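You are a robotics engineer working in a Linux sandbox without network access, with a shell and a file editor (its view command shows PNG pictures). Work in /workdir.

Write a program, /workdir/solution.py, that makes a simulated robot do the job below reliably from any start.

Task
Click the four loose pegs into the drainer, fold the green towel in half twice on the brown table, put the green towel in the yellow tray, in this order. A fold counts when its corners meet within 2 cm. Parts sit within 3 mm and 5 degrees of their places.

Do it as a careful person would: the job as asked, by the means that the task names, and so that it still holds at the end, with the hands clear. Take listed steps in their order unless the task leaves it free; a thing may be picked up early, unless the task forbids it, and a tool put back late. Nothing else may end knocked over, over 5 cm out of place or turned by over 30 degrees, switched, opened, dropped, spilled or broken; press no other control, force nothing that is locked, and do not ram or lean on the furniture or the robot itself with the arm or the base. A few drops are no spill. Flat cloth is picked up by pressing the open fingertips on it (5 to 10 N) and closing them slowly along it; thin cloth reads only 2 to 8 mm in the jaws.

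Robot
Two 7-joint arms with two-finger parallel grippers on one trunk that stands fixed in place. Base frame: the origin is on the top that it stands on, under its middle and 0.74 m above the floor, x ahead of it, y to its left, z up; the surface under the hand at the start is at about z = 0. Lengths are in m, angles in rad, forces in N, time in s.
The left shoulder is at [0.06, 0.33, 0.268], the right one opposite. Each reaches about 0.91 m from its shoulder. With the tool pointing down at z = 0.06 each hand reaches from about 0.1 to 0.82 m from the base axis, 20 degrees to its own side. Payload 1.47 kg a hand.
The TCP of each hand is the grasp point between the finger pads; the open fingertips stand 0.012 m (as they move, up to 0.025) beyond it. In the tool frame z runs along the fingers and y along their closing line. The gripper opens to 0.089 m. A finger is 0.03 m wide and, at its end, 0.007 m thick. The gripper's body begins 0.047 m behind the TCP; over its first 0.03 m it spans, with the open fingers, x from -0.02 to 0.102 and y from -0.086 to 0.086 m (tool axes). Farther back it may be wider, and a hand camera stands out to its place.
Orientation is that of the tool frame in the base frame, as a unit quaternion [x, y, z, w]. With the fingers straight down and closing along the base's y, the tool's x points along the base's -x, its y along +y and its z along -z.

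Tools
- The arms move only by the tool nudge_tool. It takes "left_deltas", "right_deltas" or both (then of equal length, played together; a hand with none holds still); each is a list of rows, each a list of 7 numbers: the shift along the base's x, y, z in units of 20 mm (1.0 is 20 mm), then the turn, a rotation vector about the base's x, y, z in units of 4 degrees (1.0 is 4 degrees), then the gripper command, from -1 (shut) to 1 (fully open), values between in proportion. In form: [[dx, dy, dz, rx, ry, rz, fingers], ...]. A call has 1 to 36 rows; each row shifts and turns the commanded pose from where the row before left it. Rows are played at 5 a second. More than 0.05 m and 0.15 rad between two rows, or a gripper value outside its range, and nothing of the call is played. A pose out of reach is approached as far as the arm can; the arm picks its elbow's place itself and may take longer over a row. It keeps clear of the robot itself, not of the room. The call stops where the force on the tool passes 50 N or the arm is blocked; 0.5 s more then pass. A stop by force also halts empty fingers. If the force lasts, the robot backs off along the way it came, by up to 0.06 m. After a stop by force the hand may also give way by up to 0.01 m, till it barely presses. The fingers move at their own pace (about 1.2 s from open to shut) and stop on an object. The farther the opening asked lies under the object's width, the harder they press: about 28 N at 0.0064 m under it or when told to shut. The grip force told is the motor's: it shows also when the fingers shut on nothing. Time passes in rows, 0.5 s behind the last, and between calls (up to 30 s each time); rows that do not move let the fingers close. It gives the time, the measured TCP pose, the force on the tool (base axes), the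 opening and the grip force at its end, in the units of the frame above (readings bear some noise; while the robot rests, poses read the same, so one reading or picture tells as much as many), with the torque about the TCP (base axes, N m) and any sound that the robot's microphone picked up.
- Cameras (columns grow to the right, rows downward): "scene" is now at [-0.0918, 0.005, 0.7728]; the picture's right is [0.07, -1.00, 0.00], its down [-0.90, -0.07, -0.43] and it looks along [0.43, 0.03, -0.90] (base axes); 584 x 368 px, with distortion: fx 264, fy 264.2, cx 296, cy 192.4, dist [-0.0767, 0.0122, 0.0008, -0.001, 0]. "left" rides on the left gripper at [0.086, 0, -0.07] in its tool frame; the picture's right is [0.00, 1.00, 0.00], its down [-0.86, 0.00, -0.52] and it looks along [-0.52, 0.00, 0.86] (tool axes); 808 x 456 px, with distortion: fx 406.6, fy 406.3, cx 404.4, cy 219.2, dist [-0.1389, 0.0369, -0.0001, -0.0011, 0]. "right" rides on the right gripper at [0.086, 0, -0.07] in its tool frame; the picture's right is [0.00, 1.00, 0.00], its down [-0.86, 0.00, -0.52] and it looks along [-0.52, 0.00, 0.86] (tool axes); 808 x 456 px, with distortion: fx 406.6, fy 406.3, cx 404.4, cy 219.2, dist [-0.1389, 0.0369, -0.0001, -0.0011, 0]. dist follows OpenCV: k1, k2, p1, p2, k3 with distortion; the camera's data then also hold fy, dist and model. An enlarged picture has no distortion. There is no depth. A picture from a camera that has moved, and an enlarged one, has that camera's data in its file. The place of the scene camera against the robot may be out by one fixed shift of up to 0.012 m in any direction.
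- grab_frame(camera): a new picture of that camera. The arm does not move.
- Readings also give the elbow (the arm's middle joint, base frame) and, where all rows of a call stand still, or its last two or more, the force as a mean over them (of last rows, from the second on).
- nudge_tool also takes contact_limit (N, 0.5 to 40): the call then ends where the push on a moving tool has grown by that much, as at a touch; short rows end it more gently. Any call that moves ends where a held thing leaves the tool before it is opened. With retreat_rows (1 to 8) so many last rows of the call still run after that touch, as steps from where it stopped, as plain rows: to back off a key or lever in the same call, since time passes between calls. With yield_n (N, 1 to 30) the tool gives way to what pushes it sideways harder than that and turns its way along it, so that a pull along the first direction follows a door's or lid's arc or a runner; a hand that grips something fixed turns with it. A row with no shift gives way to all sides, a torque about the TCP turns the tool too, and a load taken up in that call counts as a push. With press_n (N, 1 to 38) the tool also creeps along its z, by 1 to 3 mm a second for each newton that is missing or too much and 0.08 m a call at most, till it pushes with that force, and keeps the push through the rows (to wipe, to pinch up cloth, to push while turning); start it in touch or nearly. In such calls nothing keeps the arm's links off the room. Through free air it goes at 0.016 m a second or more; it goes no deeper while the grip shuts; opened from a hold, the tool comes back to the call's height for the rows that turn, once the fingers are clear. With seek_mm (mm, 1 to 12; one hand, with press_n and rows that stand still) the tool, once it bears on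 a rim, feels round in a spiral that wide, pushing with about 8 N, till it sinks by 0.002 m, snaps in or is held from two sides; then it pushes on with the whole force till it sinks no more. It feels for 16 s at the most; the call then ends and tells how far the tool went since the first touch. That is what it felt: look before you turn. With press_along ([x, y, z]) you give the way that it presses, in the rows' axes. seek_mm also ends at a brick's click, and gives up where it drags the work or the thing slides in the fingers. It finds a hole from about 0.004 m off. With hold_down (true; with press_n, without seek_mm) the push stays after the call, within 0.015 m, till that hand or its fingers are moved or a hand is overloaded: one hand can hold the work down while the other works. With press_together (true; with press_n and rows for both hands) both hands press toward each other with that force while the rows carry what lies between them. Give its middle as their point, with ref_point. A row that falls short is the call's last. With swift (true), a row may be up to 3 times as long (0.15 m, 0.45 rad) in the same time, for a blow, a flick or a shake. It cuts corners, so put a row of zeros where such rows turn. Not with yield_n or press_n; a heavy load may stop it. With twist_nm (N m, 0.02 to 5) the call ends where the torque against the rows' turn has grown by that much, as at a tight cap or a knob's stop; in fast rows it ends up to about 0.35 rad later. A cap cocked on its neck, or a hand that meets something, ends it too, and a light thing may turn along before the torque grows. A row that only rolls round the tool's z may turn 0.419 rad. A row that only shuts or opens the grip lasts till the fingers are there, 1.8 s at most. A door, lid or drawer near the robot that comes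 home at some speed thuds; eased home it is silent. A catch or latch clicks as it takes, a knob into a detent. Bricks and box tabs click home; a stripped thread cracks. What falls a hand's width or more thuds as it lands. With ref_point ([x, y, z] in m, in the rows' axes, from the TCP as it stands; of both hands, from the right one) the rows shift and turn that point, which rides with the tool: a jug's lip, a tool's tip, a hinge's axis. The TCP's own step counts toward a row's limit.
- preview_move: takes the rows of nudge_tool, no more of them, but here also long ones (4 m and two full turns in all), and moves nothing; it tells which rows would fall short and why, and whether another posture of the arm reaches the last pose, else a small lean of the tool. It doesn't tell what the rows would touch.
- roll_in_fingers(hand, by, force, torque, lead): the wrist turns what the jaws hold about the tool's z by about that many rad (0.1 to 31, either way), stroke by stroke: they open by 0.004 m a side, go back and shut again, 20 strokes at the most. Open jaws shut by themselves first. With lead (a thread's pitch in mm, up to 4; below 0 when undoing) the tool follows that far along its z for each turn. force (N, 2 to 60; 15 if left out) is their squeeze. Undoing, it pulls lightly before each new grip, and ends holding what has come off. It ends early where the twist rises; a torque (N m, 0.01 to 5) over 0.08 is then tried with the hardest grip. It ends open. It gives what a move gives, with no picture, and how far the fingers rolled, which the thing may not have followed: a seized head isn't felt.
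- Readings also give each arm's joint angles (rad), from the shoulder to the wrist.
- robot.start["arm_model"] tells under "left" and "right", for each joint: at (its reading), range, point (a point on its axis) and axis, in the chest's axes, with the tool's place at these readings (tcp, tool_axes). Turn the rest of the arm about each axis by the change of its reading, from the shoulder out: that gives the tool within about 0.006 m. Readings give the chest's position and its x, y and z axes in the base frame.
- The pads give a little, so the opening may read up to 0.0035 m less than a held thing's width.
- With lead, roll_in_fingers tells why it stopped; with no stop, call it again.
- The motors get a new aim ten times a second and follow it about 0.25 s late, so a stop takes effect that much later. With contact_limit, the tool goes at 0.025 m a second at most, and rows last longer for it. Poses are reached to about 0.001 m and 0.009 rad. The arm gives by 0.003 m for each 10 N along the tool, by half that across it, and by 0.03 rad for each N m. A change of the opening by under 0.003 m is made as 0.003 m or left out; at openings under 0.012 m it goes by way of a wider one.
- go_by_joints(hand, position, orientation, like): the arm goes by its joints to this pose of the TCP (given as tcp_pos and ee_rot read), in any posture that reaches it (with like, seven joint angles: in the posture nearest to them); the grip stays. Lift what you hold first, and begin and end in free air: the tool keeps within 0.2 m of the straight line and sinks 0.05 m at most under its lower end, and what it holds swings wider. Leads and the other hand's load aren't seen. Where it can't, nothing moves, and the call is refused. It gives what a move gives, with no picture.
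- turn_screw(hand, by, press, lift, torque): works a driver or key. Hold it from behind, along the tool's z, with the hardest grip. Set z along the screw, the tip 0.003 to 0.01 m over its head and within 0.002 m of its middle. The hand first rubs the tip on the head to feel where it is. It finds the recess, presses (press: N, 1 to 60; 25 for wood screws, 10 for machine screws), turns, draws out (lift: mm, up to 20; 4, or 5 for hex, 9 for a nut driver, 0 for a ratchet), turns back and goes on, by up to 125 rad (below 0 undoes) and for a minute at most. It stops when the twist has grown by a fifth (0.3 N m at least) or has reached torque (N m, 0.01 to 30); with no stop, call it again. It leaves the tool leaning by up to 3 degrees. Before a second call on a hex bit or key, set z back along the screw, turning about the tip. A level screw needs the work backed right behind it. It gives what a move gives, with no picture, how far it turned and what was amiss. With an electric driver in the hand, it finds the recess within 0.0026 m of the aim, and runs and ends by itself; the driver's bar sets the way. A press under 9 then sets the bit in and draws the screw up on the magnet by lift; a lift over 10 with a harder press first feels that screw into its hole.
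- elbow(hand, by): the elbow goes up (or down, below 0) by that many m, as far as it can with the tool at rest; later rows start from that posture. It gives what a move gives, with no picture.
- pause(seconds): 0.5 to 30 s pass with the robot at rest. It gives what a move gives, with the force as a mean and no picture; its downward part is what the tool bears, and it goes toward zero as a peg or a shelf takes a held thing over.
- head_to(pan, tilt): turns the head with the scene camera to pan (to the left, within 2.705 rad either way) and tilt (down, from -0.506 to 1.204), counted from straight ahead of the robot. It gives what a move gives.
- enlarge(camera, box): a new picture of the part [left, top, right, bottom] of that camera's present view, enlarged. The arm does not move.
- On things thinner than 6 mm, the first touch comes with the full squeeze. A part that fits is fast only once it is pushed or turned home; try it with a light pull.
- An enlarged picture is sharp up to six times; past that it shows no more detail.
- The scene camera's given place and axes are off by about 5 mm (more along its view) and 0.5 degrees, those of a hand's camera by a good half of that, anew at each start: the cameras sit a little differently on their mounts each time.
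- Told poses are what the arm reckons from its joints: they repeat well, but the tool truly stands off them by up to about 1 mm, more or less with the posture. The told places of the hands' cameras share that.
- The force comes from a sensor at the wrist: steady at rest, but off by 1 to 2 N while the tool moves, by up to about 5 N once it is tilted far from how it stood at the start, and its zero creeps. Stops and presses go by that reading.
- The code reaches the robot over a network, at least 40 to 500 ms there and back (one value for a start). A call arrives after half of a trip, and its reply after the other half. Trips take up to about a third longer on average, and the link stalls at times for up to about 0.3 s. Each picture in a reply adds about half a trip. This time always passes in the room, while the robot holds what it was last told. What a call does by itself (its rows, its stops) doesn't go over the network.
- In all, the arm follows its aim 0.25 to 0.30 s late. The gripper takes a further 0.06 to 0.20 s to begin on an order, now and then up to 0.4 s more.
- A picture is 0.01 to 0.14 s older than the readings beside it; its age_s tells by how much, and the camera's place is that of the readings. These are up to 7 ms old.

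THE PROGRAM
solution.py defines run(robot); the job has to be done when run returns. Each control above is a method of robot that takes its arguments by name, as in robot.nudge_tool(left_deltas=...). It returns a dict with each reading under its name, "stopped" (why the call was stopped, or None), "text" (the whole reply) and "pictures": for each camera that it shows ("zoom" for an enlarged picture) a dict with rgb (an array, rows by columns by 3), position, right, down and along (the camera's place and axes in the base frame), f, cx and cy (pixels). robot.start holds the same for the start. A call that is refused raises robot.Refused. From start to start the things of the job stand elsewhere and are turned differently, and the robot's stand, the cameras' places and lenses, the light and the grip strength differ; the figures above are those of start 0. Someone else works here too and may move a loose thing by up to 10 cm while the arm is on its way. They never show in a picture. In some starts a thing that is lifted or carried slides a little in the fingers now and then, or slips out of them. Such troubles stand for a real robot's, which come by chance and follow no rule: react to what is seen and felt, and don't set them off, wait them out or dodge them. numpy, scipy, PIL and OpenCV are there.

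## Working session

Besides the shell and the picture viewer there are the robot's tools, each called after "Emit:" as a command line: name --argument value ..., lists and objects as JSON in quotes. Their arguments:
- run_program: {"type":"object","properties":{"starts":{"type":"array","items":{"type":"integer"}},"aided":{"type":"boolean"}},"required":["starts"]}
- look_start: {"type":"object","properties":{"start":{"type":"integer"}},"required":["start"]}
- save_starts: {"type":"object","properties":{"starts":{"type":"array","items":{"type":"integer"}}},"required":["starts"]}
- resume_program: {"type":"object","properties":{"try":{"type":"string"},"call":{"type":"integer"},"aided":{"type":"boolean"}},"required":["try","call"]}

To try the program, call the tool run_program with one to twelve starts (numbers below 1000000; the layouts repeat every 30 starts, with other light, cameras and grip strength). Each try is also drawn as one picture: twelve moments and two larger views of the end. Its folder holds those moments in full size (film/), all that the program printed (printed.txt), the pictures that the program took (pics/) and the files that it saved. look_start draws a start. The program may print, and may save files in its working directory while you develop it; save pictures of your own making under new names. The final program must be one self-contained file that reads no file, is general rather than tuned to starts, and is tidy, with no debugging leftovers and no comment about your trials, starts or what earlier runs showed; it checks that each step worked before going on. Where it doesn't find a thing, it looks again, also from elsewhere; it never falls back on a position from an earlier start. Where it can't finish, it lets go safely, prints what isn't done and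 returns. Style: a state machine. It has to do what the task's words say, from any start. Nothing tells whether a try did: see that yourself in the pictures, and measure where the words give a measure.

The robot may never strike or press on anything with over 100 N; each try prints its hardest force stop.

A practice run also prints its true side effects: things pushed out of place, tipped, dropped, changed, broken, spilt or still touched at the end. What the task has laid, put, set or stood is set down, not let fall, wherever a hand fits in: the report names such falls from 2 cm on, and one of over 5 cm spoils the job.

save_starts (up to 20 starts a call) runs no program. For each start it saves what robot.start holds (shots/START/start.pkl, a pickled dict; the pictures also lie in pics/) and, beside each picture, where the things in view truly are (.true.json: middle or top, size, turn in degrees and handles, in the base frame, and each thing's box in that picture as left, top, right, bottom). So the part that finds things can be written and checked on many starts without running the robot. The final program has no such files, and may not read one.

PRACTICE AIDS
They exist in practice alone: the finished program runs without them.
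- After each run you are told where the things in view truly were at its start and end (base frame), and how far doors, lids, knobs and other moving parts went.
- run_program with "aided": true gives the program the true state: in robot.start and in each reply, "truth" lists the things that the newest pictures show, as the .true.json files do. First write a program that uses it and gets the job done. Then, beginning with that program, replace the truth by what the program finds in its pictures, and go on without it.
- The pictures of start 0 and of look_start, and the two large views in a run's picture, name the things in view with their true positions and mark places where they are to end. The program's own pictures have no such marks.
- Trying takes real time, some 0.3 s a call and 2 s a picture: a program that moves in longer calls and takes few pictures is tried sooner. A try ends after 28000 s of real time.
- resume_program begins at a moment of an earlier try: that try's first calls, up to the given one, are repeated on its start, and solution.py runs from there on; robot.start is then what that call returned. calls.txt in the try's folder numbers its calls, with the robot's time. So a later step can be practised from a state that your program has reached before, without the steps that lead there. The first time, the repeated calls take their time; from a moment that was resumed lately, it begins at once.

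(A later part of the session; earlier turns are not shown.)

```bash
cd /workdir && cat src/58_room.py src/60_spread.py
```

```text
# ---------------------------------------------------------------- the job: room for the towel
CLEAR_Z = 0.24                      # from this height on a hand may move freely over the drainer's pegs
PATCH = np.array([0.28, 0.45])      # the free table that the towel needs
TRAY_ASIDE = 0.36                   # from the patch's middle to the tray's, which then lies lengthwise beside it
RIM_GRIP_Z, RIM_OPENING = 0.036, 0.026
MAST = Box(np.zeros(2), 0.0, np.array([0.15, 0.08]))


def spread_over(box):
    return box.place(box.size * np.array(list(itertools.product(np.linspace(-0.5, 0.5, 13), repeat=2))))


def tray_way(start, goal):
    """The tray's places from start to goal; it turns while it is farthest from the arms' bases."""
    bend = (goal.centre[0], start.centre[1]) if goal.centre[0] > start.centre[0] else (start.centre[0], goal.centre[1])
    stops = np.array([(*start.centre, start.yaw), (*bend, min(start, goal, key=lambda box: box.centre[0]).yaw),
                      (*goal.centre, goal.yaw)])
    places = np.array([np.interp(np.linspace(0, 2, 13), range(3), part) for part in stops.T]).T
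    return [Box(place[:2], place[2], TRAY_SIZE) for place in places]


def turned_like(box, other):
    """The same rectangle, its yaw counted within a quarter turn of another's."""
    return box._replace(yaw=other.yaw + wrap(2 * (box.yaw - other.yaw)) / 2)


class RoomMaker(Worker):
    """Chooses a free patch of table for the towel; slides the tray next to it and, later, back."""

    def __init__(self, robot):
        super().__init__(robot)
        self.far, self.mid = 0.44, 0.0      # the middle of the patch's far edge
        self.tray_home = self.tray_aside = None

    def spot(self, ahead, left, z):
        """A place counted from the middle of the patch's far edge."""
        return np.array([self.far + ahead, self.mid + left, z])

    def move_over(self, goals, opening=None):
        """Takes empty hands over everything on the table to poses or, where these are low, to above them."""
        arms = self.arms
        goals = {hand: easy(hand, at(goal.p, max(goal.p[2], CLEAR_Z)), goal.az) for hand, goal in goals.items()}
        lifts = {hand: [easy(hand, at(arms.place(hand), CLEAR_Z), arms.pose(hand).az)]
                 for hand in goals if arms.place(hand)[2] < CLEAR_Z - 0.01}
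        if lifts:
            arms.raise_elbows()
            arms.travel(lifts, slack=0.02)
        for hand, goal in goals.items():
            if distance(arms.place(hand), goal.p) > 0.01 or abs(wrap(arms.pose(hand).az - goal.az)) > 0.05:
                arms.take_posture(hand, goal)
            if opening is not None and arms.asked[hand] != opening:
                arms.grip({hand: opening})

    def park(self, *hands):
        """Takes empty hands up and out of the head's view of the patch."""
        self.move_over({hand: Pose(np.array([0.36, SIDE[hand] * max(SIDE[hand] * self.mid + 0.38, 0.22), 0.26]), 0.0)
                        for hand in hands})

    @property
    def tray_hand(self):
        return "left" if self.tray.centre[1] > self.drainer.centre[1] else "right"

    def has_room(self, points):
        """Whether parts of a low hand may be there: clear of the drainer's pegs and of walls behind the table."""
        return (self.drainer._replace(size=RACK_SIZE).outside(points).min() > 0 and points[:, 0].max() < 0.59
                and np.abs(points[:, 1] - self.table.centre[1]).max() < TABLE_SIZE[1] / 2 + 0.05)

    def choose_patch(self):
        side, front = SIDE[self.tray_hand], self.table.centre[0] + TABLE_SIZE[0] / 2
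        self.far = min(front - 0.025, 0.46)
        fixed = np.concatenate([spread_over(box) for box in (self.drainer, self.block)])
        plans = []
        for mid in np.arange(-0.33, 0.335, 0.005):
            patch = Box(np.array([self.far - 0.11, mid]), 0.0, PATCH)
            tray = turned_like(Box(np.array([self.far - 0.092, mid + side * TRAY_ASIDE]), np.pi / 2, TRAY_SIZE), self.tray)
            if (side * (mid - self.drainer.centre[1]) > 0 and patch.outside(fixed).min() > 0
                    and self.table.outside(spread_over(tray)).max() < 0.005):
                elbow_room = min(patch.outside(spread_over(self.drainer)).min(), 0.02)
                plans.append((abs(mid) + 0.3 * distance(tray.centre, self.tray.centre) - 3 * elbow_room, mid, tray))
        if not plans:
            raise Setback("there is no room for the towel")
        _, self.mid, self.tray_aside = min(plans, key=lambda plan: plan[0])
        note("plan", self.far, self.mid, "tray", tuple(self.tray), "->", self.tray_aside.centre)

    def look_at_tray(self):
        """Finds the tray afresh with the hand's camera; gives the view."""
        hand = self.tray_hand
        for outward in (0.08, 0.14):
            place = self.tray.centre + outward * direction(radial(hand, self.tray.centre))
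            place[1] = np.clip(place[1], *(self.table.centre[1] + np.array([-0.55, 0.55])))
            self.move_over({hand: easy(hand, at(place, 0.33))}, MAX_OPENING)
            view = self.arms.look(hand)
            tray = find_tray([view], self.table)
            if tray:
                self.tray = turned_like(tray, self.tray)
                return view
        raise Setback("the tray is no longer where it was")

    def rim_grip(self, way, towel):
        """The hand's poses along the tray's way, holding the rim where the towel is not in the way."""
        hand, grips = self.tray_hand, []
        for axis, sign, share, turn in itertools.product((0, 1), (-1, 1), (-0.25, 0.0, 0.25), (-1, 1)):
            poses = [Pose(at(tray.place((TRAY_SIZE - 0.004) * np.roll((sign / 2, share), axis)), RIM_GRIP_Z),
                          tray.yaw + (axis + turn) * np.pi / 2) for tray in way]
            reaches = [distance(pose.p[:2], BASE[hand]) for pose in poses]
            twist = max(abs(wrap(pose.az - radial(hand, pose.p))) for pose in poses)
            ends = [Box(pose.p[:2], pose.az, None).place([(0.105, 0.0), (0.0, 0.07), (0.0, -0.07)]) for pose in poses]
            if 0.225 < min(reaches) and max(reaches) < 0.66 and twist < 2.4 and self.has_room(np.concatenate(ends)):
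                xy = poses[0].p[:2]
                free = np.linalg.norm(towel.outline - xy, axis=1).min() * (-1 if towel.covers(xy) else 1)
                grips.append((min(free, 0.04) - 0.01 * abs(share) - 0.002 * twist, poses))
        if not grips:
            raise Setback("the tray's rim cannot be reached")
        return max(grips, key=lambda grip: grip[0])[1]

    def slide_tray(self, goal):
        """Takes the tray by its rim and slides it to the goal, unless it stands there."""
        arms, hand = self.arms, self.tray_hand
        for _ in range(3):
            view = self.look_at_tray()
            self.tray_home = self.tray_home or self.tray
            note("tray now", self.tray.centre - goal.centre, self.tray.yaw - goal.yaw)
            if distance(self.tray.centre, goal.centre) < 0.012 and abs(self.tray.yaw - goal.yaw) < 0.06:
                return
            towel = Cloth(view, self.tray.centre - 0.24, self.tray.centre + 0.24, 0.002, z=0.012)
            first, *way = self.rim_grip(tray_way(self.tray, goal), towel)
            self.move_over({hand: first})
            arms.go(hand, raised(hand, first, 0.13), first._replace(p=at(first.p, 0.06)), opening=RIM_OPENING)
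            if not arms.go(hand, first, contact_limit=5):
                arms.grip({hand: 0.0})
                note("rim", first.p, first.az, arms.opening(hand), arms.force(hand))
                if 0.0005 < arms.opening(hand) < 0.008:
                    arms.go(hand, *(pose._replace(p=pose.p + 0.001 * UP) for pose in way), step=0.012)
                    self.tray = goal
                arms.grip({hand: RIM_OPENING})
            arms.go(hand, arms.shifted(hand, 0.1 * UP), step=0.03)
        raise Setback("the tray did not follow")

    def make_room(self):
        self.choose_patch()
        self.park(OTHER[self.tray_hand])
        self.slide_tray(self.tray_aside)
        return self.size_up
# ---------------------------------------------------------------- the job: spreading the towel
WORKTOP = ((-0.05, -0.75), (0.66, 0.75))
HOVER_Z = 0.12
HANDS_APART = 0.235         # the room that one hand needs beside the other
ASTRIDE = 0.044             # the opening from which a ridge is pinched up
NEARLY_SHUT = 0.007         # the opening at which the outer layers of a bunch can still slide out
ONE_LAYER = (0.0018, 0.003)     # the openings that a ridge of one layer gives
# Trailing the towel from one hand: from the patch's middle toward the hand's own side, and the height.
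LANE = ((-0.21, 0.46), (0.06, 0.33), (0.245, 0.19))
# Trailing the towel from both hands: ahead of the patch's far edge, and above the height where it touches down.
SPREADING = ((0.09, 0.02), (0.0, -0.03), (-0.13, -0.11), (-0.18, -0.15), (-0.2, -0.18))


class Spreader(RoomMaker):
    """The states that get the crumpled towel flat, by moving one hand after the other to its free corners."""

    def __init__(self, robot):
        super().__init__(robot)
        self.holder = None                              # the hand that took the towel last
        self.facing = dict.fromkeys(HANDS, True)        # whether a hand's camera is on the towel's side of its grip
        self.on_hem = dict.fromkeys(HANDS, False)       # whether a hand holds one layer at a short edge

    def turned(self, hand, turn):
        """The azimuth at which a hand's ridge points toward the other hand, as far as turn allows."""
        return -SIDE[hand] * turn if self.facing[hand] else SIDE[hand] * np.pi / 2

    def abreast(self, ahead, span, z):
        """Both hands side by side, turned toward each other as far as there is room between them."""
        turn = np.interp(span, (0.17, 0.26), (0, np.pi / 2))
        ahead = min(ahead, 0.52 - self.far)
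        poses = {hand: easy(hand, self.spot(ahead, SIDE[hand] * span / 2, z), self.turned(hand, turn)) for hand in HANDS}
        return {hand: pose._replace(p=pose.p - at(TIPS * pose.lean, 0.0)) for hand, pose in poses.items()}

    def together(self, *stages, **options):
        self.arms.raise_elbows()
        return self.arms.travel({hand: [stage[hand] for stage in stages] for hand in HANDS}, **options)

    def span(self):
        return distance(*(self.arms.place(hand) for hand in HANDS))

    def zoom_in(self, low, high):
        """The towel within these bounds, as the head sees it."""
        bounds = at(list(itertools.product(*zip(low, high))), 0.0)
        cloth = Cloth(self.arms.enlarge("scene", self.head_view, bounds, 4), low, high)
        note_truth(self.arms)
        return cloth

    def from_above(self, hand, middle=None):
        """The towel round a place, or on the patch, as an empty hand sees it from high above."""
        middle = self.spot(-0.11, 0.0, 0.0)[:2] if middle is None else middle
        place = np.array([np.clip(middle[0] + 0.12, 0.3, 0.48), middle[1] + 0.07 * SIDE[hand], 0.4])
        self.move_over({hand: Pose(place - at(0.2 * easy(hand, place).lean, 0.0), 0.0)})
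        front = self.table.centre[0] + TABLE_SIZE[0] / 2
        cloth = Cloth(self.arms.look(hand), middle - (0.3, 0.36), (min(middle[0] + 0.26, front + 0.02), middle[1] + 0.36))
        note_truth(self.arms)
        return cloth

    def find_towel(self):
        """The towel wherever on the table it lies: found by the head or by looking round, then seen from above."""
        self.park(*HANDS)
        cloth = self.zoom_in(*WORKTOP)
        if cloth.area < 0.004:
            cloth = max((Cloth(view, *WORKTOP, 0.003) for view in self.look_round()), key=lambda seen: seen.area)
            self.park(*HANDS)
        if cloth.area >= 0.004:
            middle = (cloth.outline.min(0) + cloth.outline.max(0)) / 2
            cloth = self.from_above("left" if middle[1] > 0 else "right", middle)
            self.park(*HANDS)
        if cloth.area < 0.004:
            raise Setback("the towel was not found")
        return cloth

    # pinching
    def hand_fits(self, hand, xy, az, opening):
        """Whether the hand can stand on the table there."""
        frame, other = Box(xy, az, None), self.arms.pose(OTHER[hand])
        body = frame.place([(0.105, 0.025), (0.105, -0.025), (0.0, 0.07), (0.0, -0.07), (-0.04, 0.0)])
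        tips = frame.place(list(itertools.product((-0.016, 0.016), np.linspace(-1, 1, 15) * (opening / 2 + 0.008))))
        return (0.215 < distance(xy, BASE[hand]) < 0.70 and abs(wrap(az - radial(hand, xy))) < np.radians(160)
                and self.has_room(body) and MAST.outside(body).min() > 0.02
                and np.linalg.norm(body - other.p[:2], axis=1).min() > (0.11 if other.p[2] < 0.15 else 0.08)
                and np.linalg.norm(body - BASE[OTHER[hand]], axis=1).min() > 0.11
                and self.table.outside(tips).max() < 0.012 and np.abs(self.tray.outside(tips) + 0.002).min() > 0.004
                and min(box.outside(tips).min() for box in (self.block, self.drainer)) > 0.002)

    def ridge_pose(self, hand, ridge):
        """The hand astride a ridge, its camera on the towel's side if there is room; None if it does not fit."""
        return next((Pose(at(ridge.xy, TIPS), az) for az in (ridge.az, ridge.az + np.pi)
                     if self.hand_fits(hand, ridge.xy, az, ASTRIDE)), None)

    def holds(self, hand):
        return self.arms.asked[hand] < 0.02 and self.arms.opening(hand) > 0.0012

    def check_holds(self, *hands):
        if not all(self.holds(hand) for hand in hands):
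            raise Slipped("the towel slipped out")

    def let_go(self, *hands):
        self.arms.grip({hand: ASTRIDE for hand in hands})

    def touch_down(self, hand, pose, opening):
        self.arms.go(hand, raised(hand, pose, 0.09), pose._replace(p=at(pose.p, 0.05)), step=0.03, opening=opening)
        self.arms.go(hand, pose._replace(p=at(pose.p, 0.012)), contact_limit=4, slack=0.02)

    def nip(self, poses, opening=ASTRIDE):
        """Presses the open fingertips on the cloth and closes them slowly; tells whether they all hold it."""
        arms = self.arms
        for hand, pose in poses.items():
            self.touch_down(hand, pose, opening)
        felt = [arms.place(h)[2] for h in poses]
        arms.ease_fingers(dict.fromkeys(poses, np.zeros(2)), [*np.arange(opening, 0.0115, -0.004), NEARLY_SHUT],
                          press_n=10, press_along=[0, 0, -1])
        felt += [arms.opening(h) for h in poses]
        for rise in (0.004, 0.03, 0.04):
            with contextlib.suppress(Slipped):
                arms.travel({hand: [arms.shifted(hand, rise * UP)] for hand in poses}, step=0.02, slack=0.02)
            felt += [arms.opening(h) for h in poses]
            if len(poses) > 1 or all(arms.opening(hand) < NEARLY_SHUT + 0.001 for hand in poses):
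                break
        arms.grip(dict.fromkeys(poses, 0.0))
        note("nipped", list(poses), felt, "w", [arms.opening(h) for h in poses], [arms.place(h) for h in poses])
        return all(arms.opening(hand) > ONE_LAYER[0] for hand in poses)

    def pinch(self, hand, cloth, corner):
        """Pinches the towel near a corner after a close look at it, wider after a miss; tells whether it holds."""
        arms = self.arms
        for opening in (ASTRIDE, ASTRIDE + 0.008, ASTRIDE + 0.016):
            pose = self.ridge_pose(hand, cloth.ridge(corner))
            if pose is None:
                break
            if distance(arms.place(hand)[:2], pose.p[:2]) > 0.05:
                self.move_over({hand: pose})
            arms.go(hand, raised(hand, pose, HOVER_Z), opening=opening, slack=0.02)
            cloth = cloth_near(arms.look(hand), corner.tip, 0.11)
            near = [c for c in cloth.corners() if distance(c.tip, corner.tip) < 0.045 and abs(wrap(c.inward - corner.inward)) < 1]
            corner = min(near, key=lambda c: distance(c.tip, corner.tip) + 0.01 * c.angle, default=None)
            ridge = corner and cloth.ridge(corner)
            note("corner", hand, corner and tuple(corner), ridge and tuple(ridge), true_near(corner))
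            pose = ridge and self.ridge_pose(hand, ridge)
            if pose is None or not arms.reachable({hand: [raised(hand, pose, 0.08), pose]}):
                break
            if self.nip({hand: pose}, opening):
                self.holder, self.facing[hand] = hand, pose.az == ridge.az
                self.on_hem[hand] = ridge.on_hem and arms.opening(hand) < ONE_LAYER[1]
                return True
            self.let_go(hand)
        self.park(hand)
        return False

    def ear(self, cloth, picker, held):
        """The free corner, within the picker's reach, that a long edge lying on top joins to the place held; or None."""
        ears = []
        for corner in cloth.corners():
            ridge = cloth.hem_ridge(corner)
            if ridge and SIDE[picker] * (ridge.xy[1] - held[1]) > 0.18 and self.ridge_pose(picker, ridge):
                line = Box((ridge.xy + held) / 2, heading(held - ridge.xy), np.array([distance(ridge.xy, held), 0.09]))
                run, agreement = cloth.stripe_run(line)
                joined_up, aim = agreement * np.cos(2 * (run - line.yaw)), abs(wrap(ridge.az - line.yaw))
                note("ear", picker, corner.tip, line.size[0], joined_up, aim, true_near(corner))
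                if 0.27 < line.size[0] < 0.39 and joined_up > 0.45 and aim < 0.35:
                    ears.append((joined_up - aim - 0.2 * corner.angle, corner))
        return max(ears, key=lambda ear: ear[0])[1] if ears else None

    def second_corner(self, cloth, picker, ridge):
        """Another free corner on the picker's side of a ridge, not on the same short edge; or None."""
        for corner in cloth.corners():
            other = cloth.hem_ridge(corner)
            if (other and SIDE[picker] * (other.xy[1] - ridge.xy[1]) > 0.05 and abs(wrap(other.az - ridge.az)) > 1
                    and SIDE[picker] * (corner.tip[1] - self.mid) > HANDS_APART - PATCH[1] / 2
                    and self.ridge_pose(picker, other)):
                return corner
        return None

    # states
    def take_corner(self, cloth):
        """Takes the towel, as it lies, by two free corners if it can, else by one corner, an end or its middle."""
        arms, choices = self.arms, []
        for corner, hand in itertools.product(cloth.corners(), HANDS):
            ridge = cloth.ridge(corner)
            if self.ridge_pose(hand, ridge):
                ear = self.ear(cloth, OTHER[hand], ridge.xy) if ridge.on_hem else None
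                second = ear or (self.second_corner(cloth, OTHER[hand], ridge) if ridge.on_hem else None)
                merit = (3 + 8 * (corner.tip[0] - self.far) + bool(ear) + 1.5 * bool(second) if ridge.on_hem
                         else 4 * distance(corner.tip, cloth.outline.mean(0)))
                choices.append((merit - 0.15 * corner.angle + 3 * SIDE[hand] * self.mid - 0.3 * distance(corner.tip, BASE[hand]),
                                hand, corner, second, bool(ear)))
        for _, hand, corner, second, long_edge in sorted(choices, key=lambda choice: -choice[0])[:4]:
            if not self.pinch(hand, cloth, corner):
                continue
            if not (second and self.on_hem[hand]):
                return self.take_tail
            aside = HANDS_APART - SIDE[hand] * (arms.place(hand)[1] - second.tip[1])
            note("second", second.tip, long_edge, aside)
            if aside > 0:
                arms.go(hand, arms.shifted(hand, aside * np.array([-0.4, SIDE[hand], 0.0])), step=0.02, slack=0.02)
            if not self.pinch(OTHER[hand], cloth, second):
                return self.take_tail
            if long_edge:
                self.on_hem = dict.fromkeys(HANDS, False)
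            return self.open_up
        return self.take_middle(cloth)

    def take_middle(self, cloth):
        depth = cv2.distanceTransform(cloth.mask, cv2.DIST_L2, 3)
        for xy, hand in itertools.product(cloth.grid.place(peaks(depth, 10, 6)), HANDS):
            pose = self.ridge_pose(hand, Ridge(xy, radial(hand, xy), False))
            if pose:
                self.move_over({hand: pose})
                if self.nip({hand: pose}, ASTRIDE + 0.016):
                    self.holder, self.facing[hand], self.on_hem[hand] = hand, True, False
                    return self.take_tail
                self.let_go(hand)
                self.park(hand)
        raise Setback("the towel could not be pinched")

    def in_lane(self, hand, along, z, turn=np.pi / 4):
        """A pose over the lane that crosses the patch toward the hand's own side, where the other hand reaches."""
        along = min(along, 0.485 - SIDE[hand] * self.mid)
        place = self.spot(-0.15, along * SIDE[hand], z)
        place[1] = np.clip(place[1], BASE[hand][1] - 0.66, BASE[hand][1] + 0.66)
        return easy(hand, place, self.turned(hand, turn))

    def draw_out(self, turn=np.pi / 4):
        """Lifts the towel by the one hand that holds it, and trails it on to the table along that hand's lane."""
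        arms, hand = self.arms, self.holder
        self.park(OTHER[hand])
        start, lane = arms.pose(hand), [self.in_lane(hand, *point, turn) for point in LANE]
        arms.go(hand, easy(hand, at(start.p + (lane[0].p - start.p) / 3, max(start.p[2], 0.38)), start.az), step=0.025)
        self.check_holds(hand)
        arms.raise_elbows()
        arms.swing_to(hand, lane[0], step=0.03, slack=0.03)
        arms.raise_elbows()
        arms.go(hand, *lane[1:], step=0.03)

    def take_tail(self):
        """The hanging towel ends in one of its corners: trails that on to the table and pinches it."""
        holder, picker = self.holder, OTHER[self.holder]
        for turn in np.radians([45, 80]):
            self.draw_out(turn)
            self.check_holds(holder)
            cloth = self.from_above(picker)
            ends = sorted(((SIDE[holder] * corner.tip[1] + 0.02 * corner.angle - 0.05 * cloth.ridge(corner).on_hem, corner)
                           for corner in cloth.corners()), key=lambda end: end[0])
            if any(self.pinch(picker, cloth, corner) for rank, corner in ends[:3] if rank < ends[0][0] + 0.07):
                return self.open_up
            note("no tail")
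        raise Setback("the towel's tail could not be pinched")

    def trail(self, span):
        """Lets the towel down from both hands, drawing it toward the robot so that nothing is tucked under."""
        hang = np.interp(span, (0.17, 0.28), (0.335, 0.228))
        self.together(self.abreast(-0.03, span, hang + 0.07), self.abreast(SPREADING[0][0], span, hang + 0.055), step=0.03)
        self.together(*(self.abreast(ahead, span, hang + rise) for ahead, rise in SPREADING), step=0.022, slack=0.02)

    def open_up(self):
        """Draws the towel taut between both hands and trails it on to the patch.

        Held by opposite corners it then lies double, and the upper half's stripes lead to the hand that stays."""
        self.together(self.abreast(-0.06, np.clip(self.span(), 0.18, 0.26), 0.33), step=0.03)
        self.together(self.abreast(-0.06, 0.42, 0.33), contact_limit=2)
        note("stretch", self.span(), [self.arms.opening(h) for h in HANDS], self.facing, self.on_hem)
        self.check_holds(*HANDS)
        self.trail(self.span() - 0.008)
        self.check_holds(*HANDS)
        cloth = self.zoom_in(self.spot(-0.31, -0.29, 0.0)[:2], self.spot(0.1, 0.29, 0.0)[:2])
        run, _ = cloth.stripe_run(Box(self.spot(-0.12, 0.0, 0.0)[:2], 0.0, np.array([0.14, 0.3])))
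        self.holder = "left" if run > np.pi / 2 else "right"
        note("tilt", np.degrees(run) - 90)
        if abs(run - np.pi / 2) > 0.1 and self.on_hem[self.holder]:
            return self.take_ear
        self.let_go(*HANDS)
        return self.size_up

    def take_ear(self):
        """The other hand moves to the free corner that shares a long edge with the holder's."""
        holder, picker = self.holder, OTHER[self.holder]
        self.let_go(picker)
        cloth = self.from_above(picker)
        ear = self.ear(cloth, picker, self.arms.place(holder)[:2])
        if ear and self.pinch(picker, cloth, ear):
            self.on_hem[holder] = False
            return self.open_up
        self.let_go(holder)
        return self.size_up
```

```bash
cd /workdir && cat src/65_fold.py src/90_run.py
```

```text
# ---------------------------------------------------------------- the job: folding the towel
LAID_Z = 0.036
# From a hanging fold's touch-down to its place: the share of the way that is left, and the share of the height.
TRAILING = ((1.0, 1.0), (0.72, 0.82), (0.42, 0.52), (0.15, 0.16), (0.0, 0.0))
# The once folded towel's end is laid well over the tray's rim, then drawn back until it no longer droops.
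LAID_OVER, OVERHANG = 0.028, 0.0115
END_GRIP = 0.05             # where that end is taken, from its corners
END_OPENING, END_LEAN = 0.036, np.radians(47)
STAYS = 0.155               # this much of the towel stays on the table, which brings the second fold just over the rim


def trailing(end, back, hang, drag):
    """Places for a hand that lays what hangs from it down behind itself."""
    run, top = hang - TIPS + drag, hang + 0.004
    return [at(end + run * back, top + 0.04), *(at(end + left * run * back, LAID_Z + high * (top - LAID_Z))
                                                for left, high in TRAILING)]


def pad_at(place, az, lean, toward, opening):
    """The pose that has the tip of the lower pad at that place, the fingers slanting toward a direction."""
    back, upper = at(-np.sin(lean) * toward, np.cos(lean)), at(np.cos(lean) * toward, np.sin(lean))
    reach = np.interp(opening, (0.0, 0.045, MAX_OPENING), (TIPS, 0.0215, 0.012))
    return Pose(place + reach * back + opening / 2 * upper, az, lean * toward)


class Folder(Spreader):
    """The states that fold the towel twice and lay it in the tray."""

    def look_down(self, hand, xy, az):
        above = easy(hand, at(xy, 0.17), az)
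        if distance(self.arms.place(hand), above.p) > 0.04:
            self.move_over({hand: above})
        self.arms.go(hand, above, opening=ASTRIDE, slack=0.02)
        return self.arms.look(hand)

    def astride_middle(self, hand, edge):
        """The hand on the towel's middle line at the short edge on its side; None unless that edge lies straight."""
        inward, along = -SIDE[hand] * direction(edge.yaw), across(direction(edge.yaw))
        corner = edge.centre - edge.size[0] / 2 * inward
        cloth = cloth_near(self.look_down(hand, corner + 0.11 * along, heading(inward)), corner + 0.11 * along, 0.2)
        corner = corner + (cloth.edge(corner, inward, along, (0.03, 0.08)) + FRINGE) * along
        if np.isnan(corner).any():
            return None
        middle, runs = TOWEL[1] / 2, np.arange(0.03, 0.3, 0.002)
        inside = cloth.edge(corner, along, inward, (middle - 0.02, middle + 0.02), 0.035)
        stripe = cloth.stripe(corner + 0.01 * inward, along, inward, middle - 0.025, middle + 0.02)
        depth = runs[np.argmin(cloth.profile(cloth.mask, corner, along, inward, runs, (0.03, 0.045, 0.06)) > 0.5)]
        note("end", hand, corner, "stripe", stripe, "depth", depth, "inside", inside)
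        if not (abs(stripe - middle) < 0.011 and depth > 0.212 and np.isfinite(inside)):
            return None
        xy = corner + stripe_side(middle, stripe) * along + (inside + HEM_INSIDE) * inward
        return Pose(at(xy, TIPS), heading(inward)) if self.hand_fits(hand, xy, heading(inward), ASTRIDE) else None

    def size_up(self):
        """Looks at how the towel lies. If it is flat, both hands take its middle line; else it is spread further."""
        cloth = self.find_towel()
        patch = Grid(self.spot(-0.2, -0.19, 0.0)[:2], self.spot(0.0, 0.19, 0.0)[:2], 0.005)
        if cloth.view.sample(yellowness(cloth.view), patch.level(TRAY_RIM)).mean() > 0.03:
            raise Setback("the tray stands on the towel's patch")
        edge = cloth.far_edge()
        note("edge", tuple(edge), cloth.area)
        if abs(edge.size[0] - TOWEL[0]) < 0.025 and edge.size[1] > 0.25 and cloth.area > 0.068:
            self.slide_tray(self.tray_aside)
            poses = {hand: self.astride_middle(hand, edge) for hand in HANDS}
            if all(poses.values()):
                if self.nip(poses):
                    return self.fold_once
                self.let_go(*HANDS)
                return self.size_up
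            self.park(*HANDS)
        return self.take_corner(cloth)

    def fold_once(self):
        """Lifts the towel by its middle line and trails it down double, one end on the tray's rim."""
        arms, side = self.arms, SIDE[self.tray_hand]
        half = np.array([0.0, self.span() / 2 + 0.0015, 0.0])
        self.together({hand: easy(hand, at(arms.place(hand), 0.18), arms.pose(hand).az) for hand in HANDS}, step=0.015)
        arms.look("left")
        end = self.tray.centre - (0.05, side * (TRAY_SIZE[0] / 2 - LAID_OVER + HEM_INSIDE + half[1]))
        way = [{hand: easy(hand, place + SIDE[hand] * half + (hand == self.tray_hand) * 0.02 * UP, -SIDE[hand] * np.pi / 2)
                for hand in HANDS} for place in trailing(end, direction(0.0), TOWEL[1] / 2 + 0.013, 0.055)]
        way = [{hand: pose._replace(p=pose.p - at(TIPS * pose.lean, 0.0)) for hand, pose in stage.items()} for stage in way]
        self.together(way[0], step=0.02)
        self.check_holds(*HANDS)
        self.together(*way[1:], step=0.012)
        self.check_holds(*HANDS)
        return self.draw_back

    def leave_fold(self, hand):
        """Opens a hand away from the fold that it holds, and lifts it off."""
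        self.arms.ease_fingers({hand: direction(0.0)}, np.linspace(0.005, 0.054, 8))
        self.arms.go(hand, self.arms.shifted(hand, 0.05 * UP), step=0.025)

    def draw_back(self):
        """The hand at the towel's other end draws it back until a finger fits under the end on the rim."""
        arms, hand, puller = self.arms, self.tray_hand, OTHER[self.tray_hand]
        toward, corner = np.array([0.0, SIDE[puller]]), arms.place(hand)[:2] + (TOWEL[1] / 2, 0.0)
        self.leave_fold(hand)
        excess = 0.01
        for _ in range(4):
            arms.go(puller, arms.shifted(puller, at(excess * toward, 0.0)), step=0.005)
            excess = self.end_on_rim(corner, toward, END_GRIP, TRAY_RIM + 0.003)[2] - OVERHANG
            note_truth(arms)
            if excess < 0.0025:
                break
        self.leave_fold(puller)
        return self.fold_twice

    def lying_box(self):
        """The rectangle of the folded towel's part that lies flat on the table, pointing away from the tray."""
        cloth = self.from_above(self.tray_hand, self.spot(-0.11, 0.1 * SIDE[self.tray_hand], 0.0)[:2])
        part = self.tray.outside(cloth.outline) > 0.05
        box = cloth.box(part if part.any() else slice(None), np.pi / 2)
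        note("box", tuple(box))
        width = np.median(cloth.profile(cloth.mask, box.centre, direction(box.yaw), across(direction(box.yaw)),
                                        np.linspace(-0.4, 0.4, 9) * box.size[0], np.arange(-0.15, 0.15, 0.001))) * 0.3
        note("width", width)
        if not 0.0 < width - TOWEL[1] / 2 < 0.022:
            raise Setback("the towel did not fold as it should")
        return box._replace(yaw=box.yaw - np.pi * (self.tray_hand == "left"))

    def find_end(self, hand, corner, inward, beside, z):
        """The place on an end of the folded towel, at height z, that lies that far beside the corner at its far edge."""
        along = across(inward) * -np.sign(across(inward)[0])
        view = self.look_down(hand, corner + 0.04 * along + 0.02 * inward, heading(-along))
        side, end = (cloth_near(view, corner, 0.15, height) for height in (z / 2, z))
        corner = corner + (side.edge(corner, inward, along, (0.015, 0.055), 0.035) + FRINGE + beside) * along
        place = corner + (end.edge(corner, along, inward, (-0.035, 0.015), 0.04) + FRINGE) * inward
        note("end", hand, place)
        if np.isnan(place).any():
            raise Setback("the folded towel's end was not found")
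        return place

    def rim_under(self, place, toward, beside=0.0):
        """Where the line through a place leaves the tray in that direction; it may pass that far beside the tray."""
        points = place + np.arange(-0.45, 0.1, 0.0005)[:, None] * toward
        inside = points[self.tray._replace(size=TRAY_SIZE + (0.0, 2 * beside)).outside(points) < 0]
        if not len(inside):
            raise Setback("the towel does not lie in line with the tray")
        return inside[-1]

    def end_on_rim(self, near, toward, beside, height):
        """A place on the end that overhangs the rim, beside the corner near; the rim's place there; the overhang."""
        end = self.find_end(self.tray_hand, self.rim_under(near, toward, 0.02) - 0.015 * toward, toward, beside, height)
        rim = self.rim_under(end, toward)
        note("overhang", (rim - end) @ toward)
        if not 0.003 < (rim - end) @ toward < 0.04:
            raise Setback("the towel's end does not lie on the tray's rim")
        return end, rim, (rim - end) @ toward

    def find_overhang(self, beside, height):
        """The end and the rim as end_on_rim gives them, and the way along the towel."""
        self.park(OTHER[self.tray_hand])
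        box = self.lying_box()
        toward = direction(box.yaw)
        corner = box.centre + box.size[1] / 2 * SIDE[self.tray_hand] * across(toward)
        return *self.end_on_rim(corner, toward, beside, height)[:2], toward

    def take_end(self, rim, toward):
        """Slips the lower finger under the end that overhangs the rim, and closes on it while lifting it."""
        arms, hand = self.arms, self.tray_hand
        start, az = rim - 0.006 * toward, heading(SIDE[hand] * across(toward))
        arms.go(hand, *(pad_at(at(start - 0.04 * toward, z), az, END_LEAN, toward, END_OPENING) for z in (0.08, 0.0135)),
                step=0.025, opening=END_OPENING)
        arms.go(hand, pad_at(at(start, 0.0135), az, END_LEAN, toward, END_OPENING), step=0.008)
        arms.look(hand)
        arms.steer(hand, [(pad_at(at(start + 0.004 * share ** 3 * toward, 0.0135 + 0.014 * share), az, END_LEAN, toward, width), width)
                          for share, width in zip(np.linspace(0, 1, 9)[1:], np.linspace(END_OPENING, NEARLY_SHUT, 9)[1:])])
        arms.grip({hand: 0.0})
        note("end held", arms.opening(hand))
        arms.look(hand); note_truth(arms)
        self.check_holds(hand)

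    def fold_twice(self):
        """Draws the towel over the rim by half, and turns that half back over on to the other end."""
        arms, hand = self.arms, self.tray_hand
        end, rim, toward = self.find_overhang(END_GRIP, TRAY_RIM + 0.003)
        self.take_end(rim, toward)
        az, depth = heading(SIDE[hand] * across(toward)), distance(end, rim)
        corner = rim + STAYS * toward + END_GRIP * SIDE[hand] * across(toward)
        pull = 0.197 - depth
        for _ in range(3):
            arms.go(hand, pad_at(at(rim - 0.9 * pull * toward, 0.026 + 0.42 * pull), az, np.radians(35), toward, 0.003), step=0.012)
            goal = self.find_end(OTHER[hand], corner, -toward, END_GRIP, 0.003)
            excess = (goal - rim) @ toward - STAYS
            note("excess", excess); note_truth(arms)
            if excess < 0.004:
                break
            pull += 0.6 * excess
        self.park(OTHER[hand])
        arms.look(hand)
        self.check_holds(hand)
        toward = unit(goal - rim)
        az, last = heading(SIDE[hand] * across(toward)), np.radians(20)
        stop = goal - (depth + 0.007) * toward
        hinge, radius = at(goal - 0.166 * toward, 0.025), TOWEL[0] / 2 - depth - 0.005
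        way = [pad_at(hinge + radius * at(-np.sin(lean) * toward, np.cos(lean)), az, 0.55 * lean, toward, 0.003)
               for lean in np.radians([40, 20, 0, -20])] + [pad_at(at(stop, 0.024), az, -last, toward, 0.003)]
        arms.go(hand, *way, step=0.015)
        arms.look(hand); note_truth(arms)
        self.check_holds(hand)
        arms.grip({hand: 0.014})
        arms.go(hand, arms.shifted(hand, at(0.03 * toward, 0.0)), arms.shifted(hand, at(0.04 * toward, 0.03)), step=0.008)
        arms.look(hand); note_truth(arms)
        return self.carry

    def carry(self):
        """Takes the folded towel by its last fold and draws it over the rim into the tray."""
        arms, hand = self.arms, self.tray_hand
        end, rim, toward = self.find_overhang(TOWEL[1] / 4, TRAY_RIM + 0.008)
        self.take_end(rim, toward)
        arms.go(hand, arms.shifted(hand, 0.008 * UP))
        back = direction(self.tray.yaw) * np.sign(direction(self.tray.yaw) @ toward)
        az, depth = heading(SIDE[hand] * across(back)), distance(end, rim)
        way = [pad_at(at(self.tray.centre + run * back, z), az, np.radians(lean), back, 0.005)
               for run, z, lean in ((0.06, 0.036, 40), (-0.03, 0.03, 40), (depth - 0.09, 0.014, 30))]
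        arms.go(hand, *way, step=0.012)
        arms.look(hand); note_truth(arms)
        self.check_holds(hand)
        arms.steer(hand, [(pad_at(at(self.tray.centre + (depth - 0.09) * back, 0.014), az, np.radians(30), back, width), width)
                          for width in (0.012, 0.02, 0.028)])
        arms.go(hand, arms.shifted(hand, at(-0.014 * back, 0.006)), arms.shifted(hand, at(-0.035 * back, 0.06)), step=0.008)
        return self.check_towel

    def check_towel(self):
        """Looks whether the towel lies in the tray, and has the size that two good folds give."""
        arms, hand = self.arms, self.tray_hand
        view = self.look_at_tray()
        cloth = cloth_near(view, self.tray.centre, 0.24, TRAY_FLOOR + 0.005)
        box = cloth.box(slice(None), self.tray.yaw)
        note("packet", tuple(box), cloth.area, self.tray.outside(cloth.outline).max()); note_truth(self.arms)
        if cloth.area < 0.015 or self.tray.outside(cloth.outline).max() > 0.005:
            raise Setback("the towel does not lie in the tray")
        outward = unit((1.0, -SIDE[hand]))
        stack = cloth.outline[np.argmax(cloth.outline @ outward)]
        self.look_down(hand, stack - (0.07, 0.0), 0.0)
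        low = Pose(at(stack - 0.1 * outward, 0.075), heading(-outward))
        self.move_over({hand: low}, MAX_OPENING)
        arms.go(hand, low, step=0.03)
        arms.look(hand)
        if (np.abs(box.size - 2 * FRINGE - TOWEL / 2) > 0.02).any():
            raise Setback("the towel in the tray is not neatly folded")
        return self.towel_done

    def put_down(self):
        """After a setback: takes empty hands out of the way, lays down the towel if it is held, and lets go."""
        arms = self.arms
        holding = [hand for hand in HANDS if self.holds(hand)]
        for hand in HANDS:
            if hand not in holding:
                self.let_go(hand)
                arms.go(hand, arms.shifted(hand, (0.0, 0.04 * SIDE[hand] * (self.span() < 0.2), 0.03)), slack=1.0)
                self.park(hand)
        if len(holding) == 2 and any(arms.place(hand)[2] > 0.13 for hand in holding):
            self.trail(min(self.span(), 0.34))
        elif len(holding) == 1 and arms.place(holding[0])[2] > 0.06:
            self.holder = holding[0]
            self.draw_out()
            arms.go(self.holder, self.in_lane(self.holder, 0.15, 0.05), step=0.03)
        self.let_go(*HANDS)
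        return self.make_room
# ---------------------------------------------------------------- the state machine
TIME_LIMIT, SETBACK_LIMIT = 2400.0, 14


class Job(PegWorker, Folder):
    """Each state is a method that does one step, checks it and returns the next state."""

    def __init__(self, robot):
        super().__init__(robot)
        self.undone = ["the pegs are not all clicked into the drainer", "the towel does not lie folded twice in the tray"]
        self.recovery = self.begin      # the state that follows a setback
        self.setbacks = 0

    def count_sockets(self):
        self.recovery = self.clear_peg_hand
        return super().count_sockets()

    def pegs_done(self):
        self.undone.pop(0)
        self.recovery = self.put_down
        return self.make_room

    def towel_done(self):
        self.undone.pop(0)
        self.recovery, self.setbacks = self.tidy_up, SETBACK_LIMIT - 2
        return self.tidy_up

    def tidy_up(self):
        """Slides the tray back to where it stood, a little short of the arm's base, and takes the hands away."""
        if self.tray_home:
            home = self.tray_home
            self.slide_tray(home._replace(centre=home.centre + 0.01 * unit(home.centre - BASE[self.tray_hand])))
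        self.park(*HANDS)
        return None

    def give_up(self):
        """Sets down what is held and clears away as far as that can be done."""
        set_down = self.put_peg_back if len(self.undone) == 2 and self.holds_peg() else self.put_down
        for step in (set_down, self.tidy_up):
            try:
                step()
            except Setback as setback:
                print("while clearing away:", setback)

    def work(self, state):
        start = self.arms.reading["t"]
        while state:
            self.trace(state)
            try:
                state = state()
            except Setback as setback:
                print("setback:", setback)
                note("SETBACK", setback)
                self.setbacks += 1
                state = self.recovery
            late = state == self.size_up and self.arms.reading["t"] > start + TIME_LIMIT
            if late or self.setbacks > SETBACK_LIMIT:
                state = self.give_up()
        print("not done: " + "; ".join(self.undone) if self.undone else "done")


def run(robot):
    job = Job(robot)
    job.work(job.begin)
```

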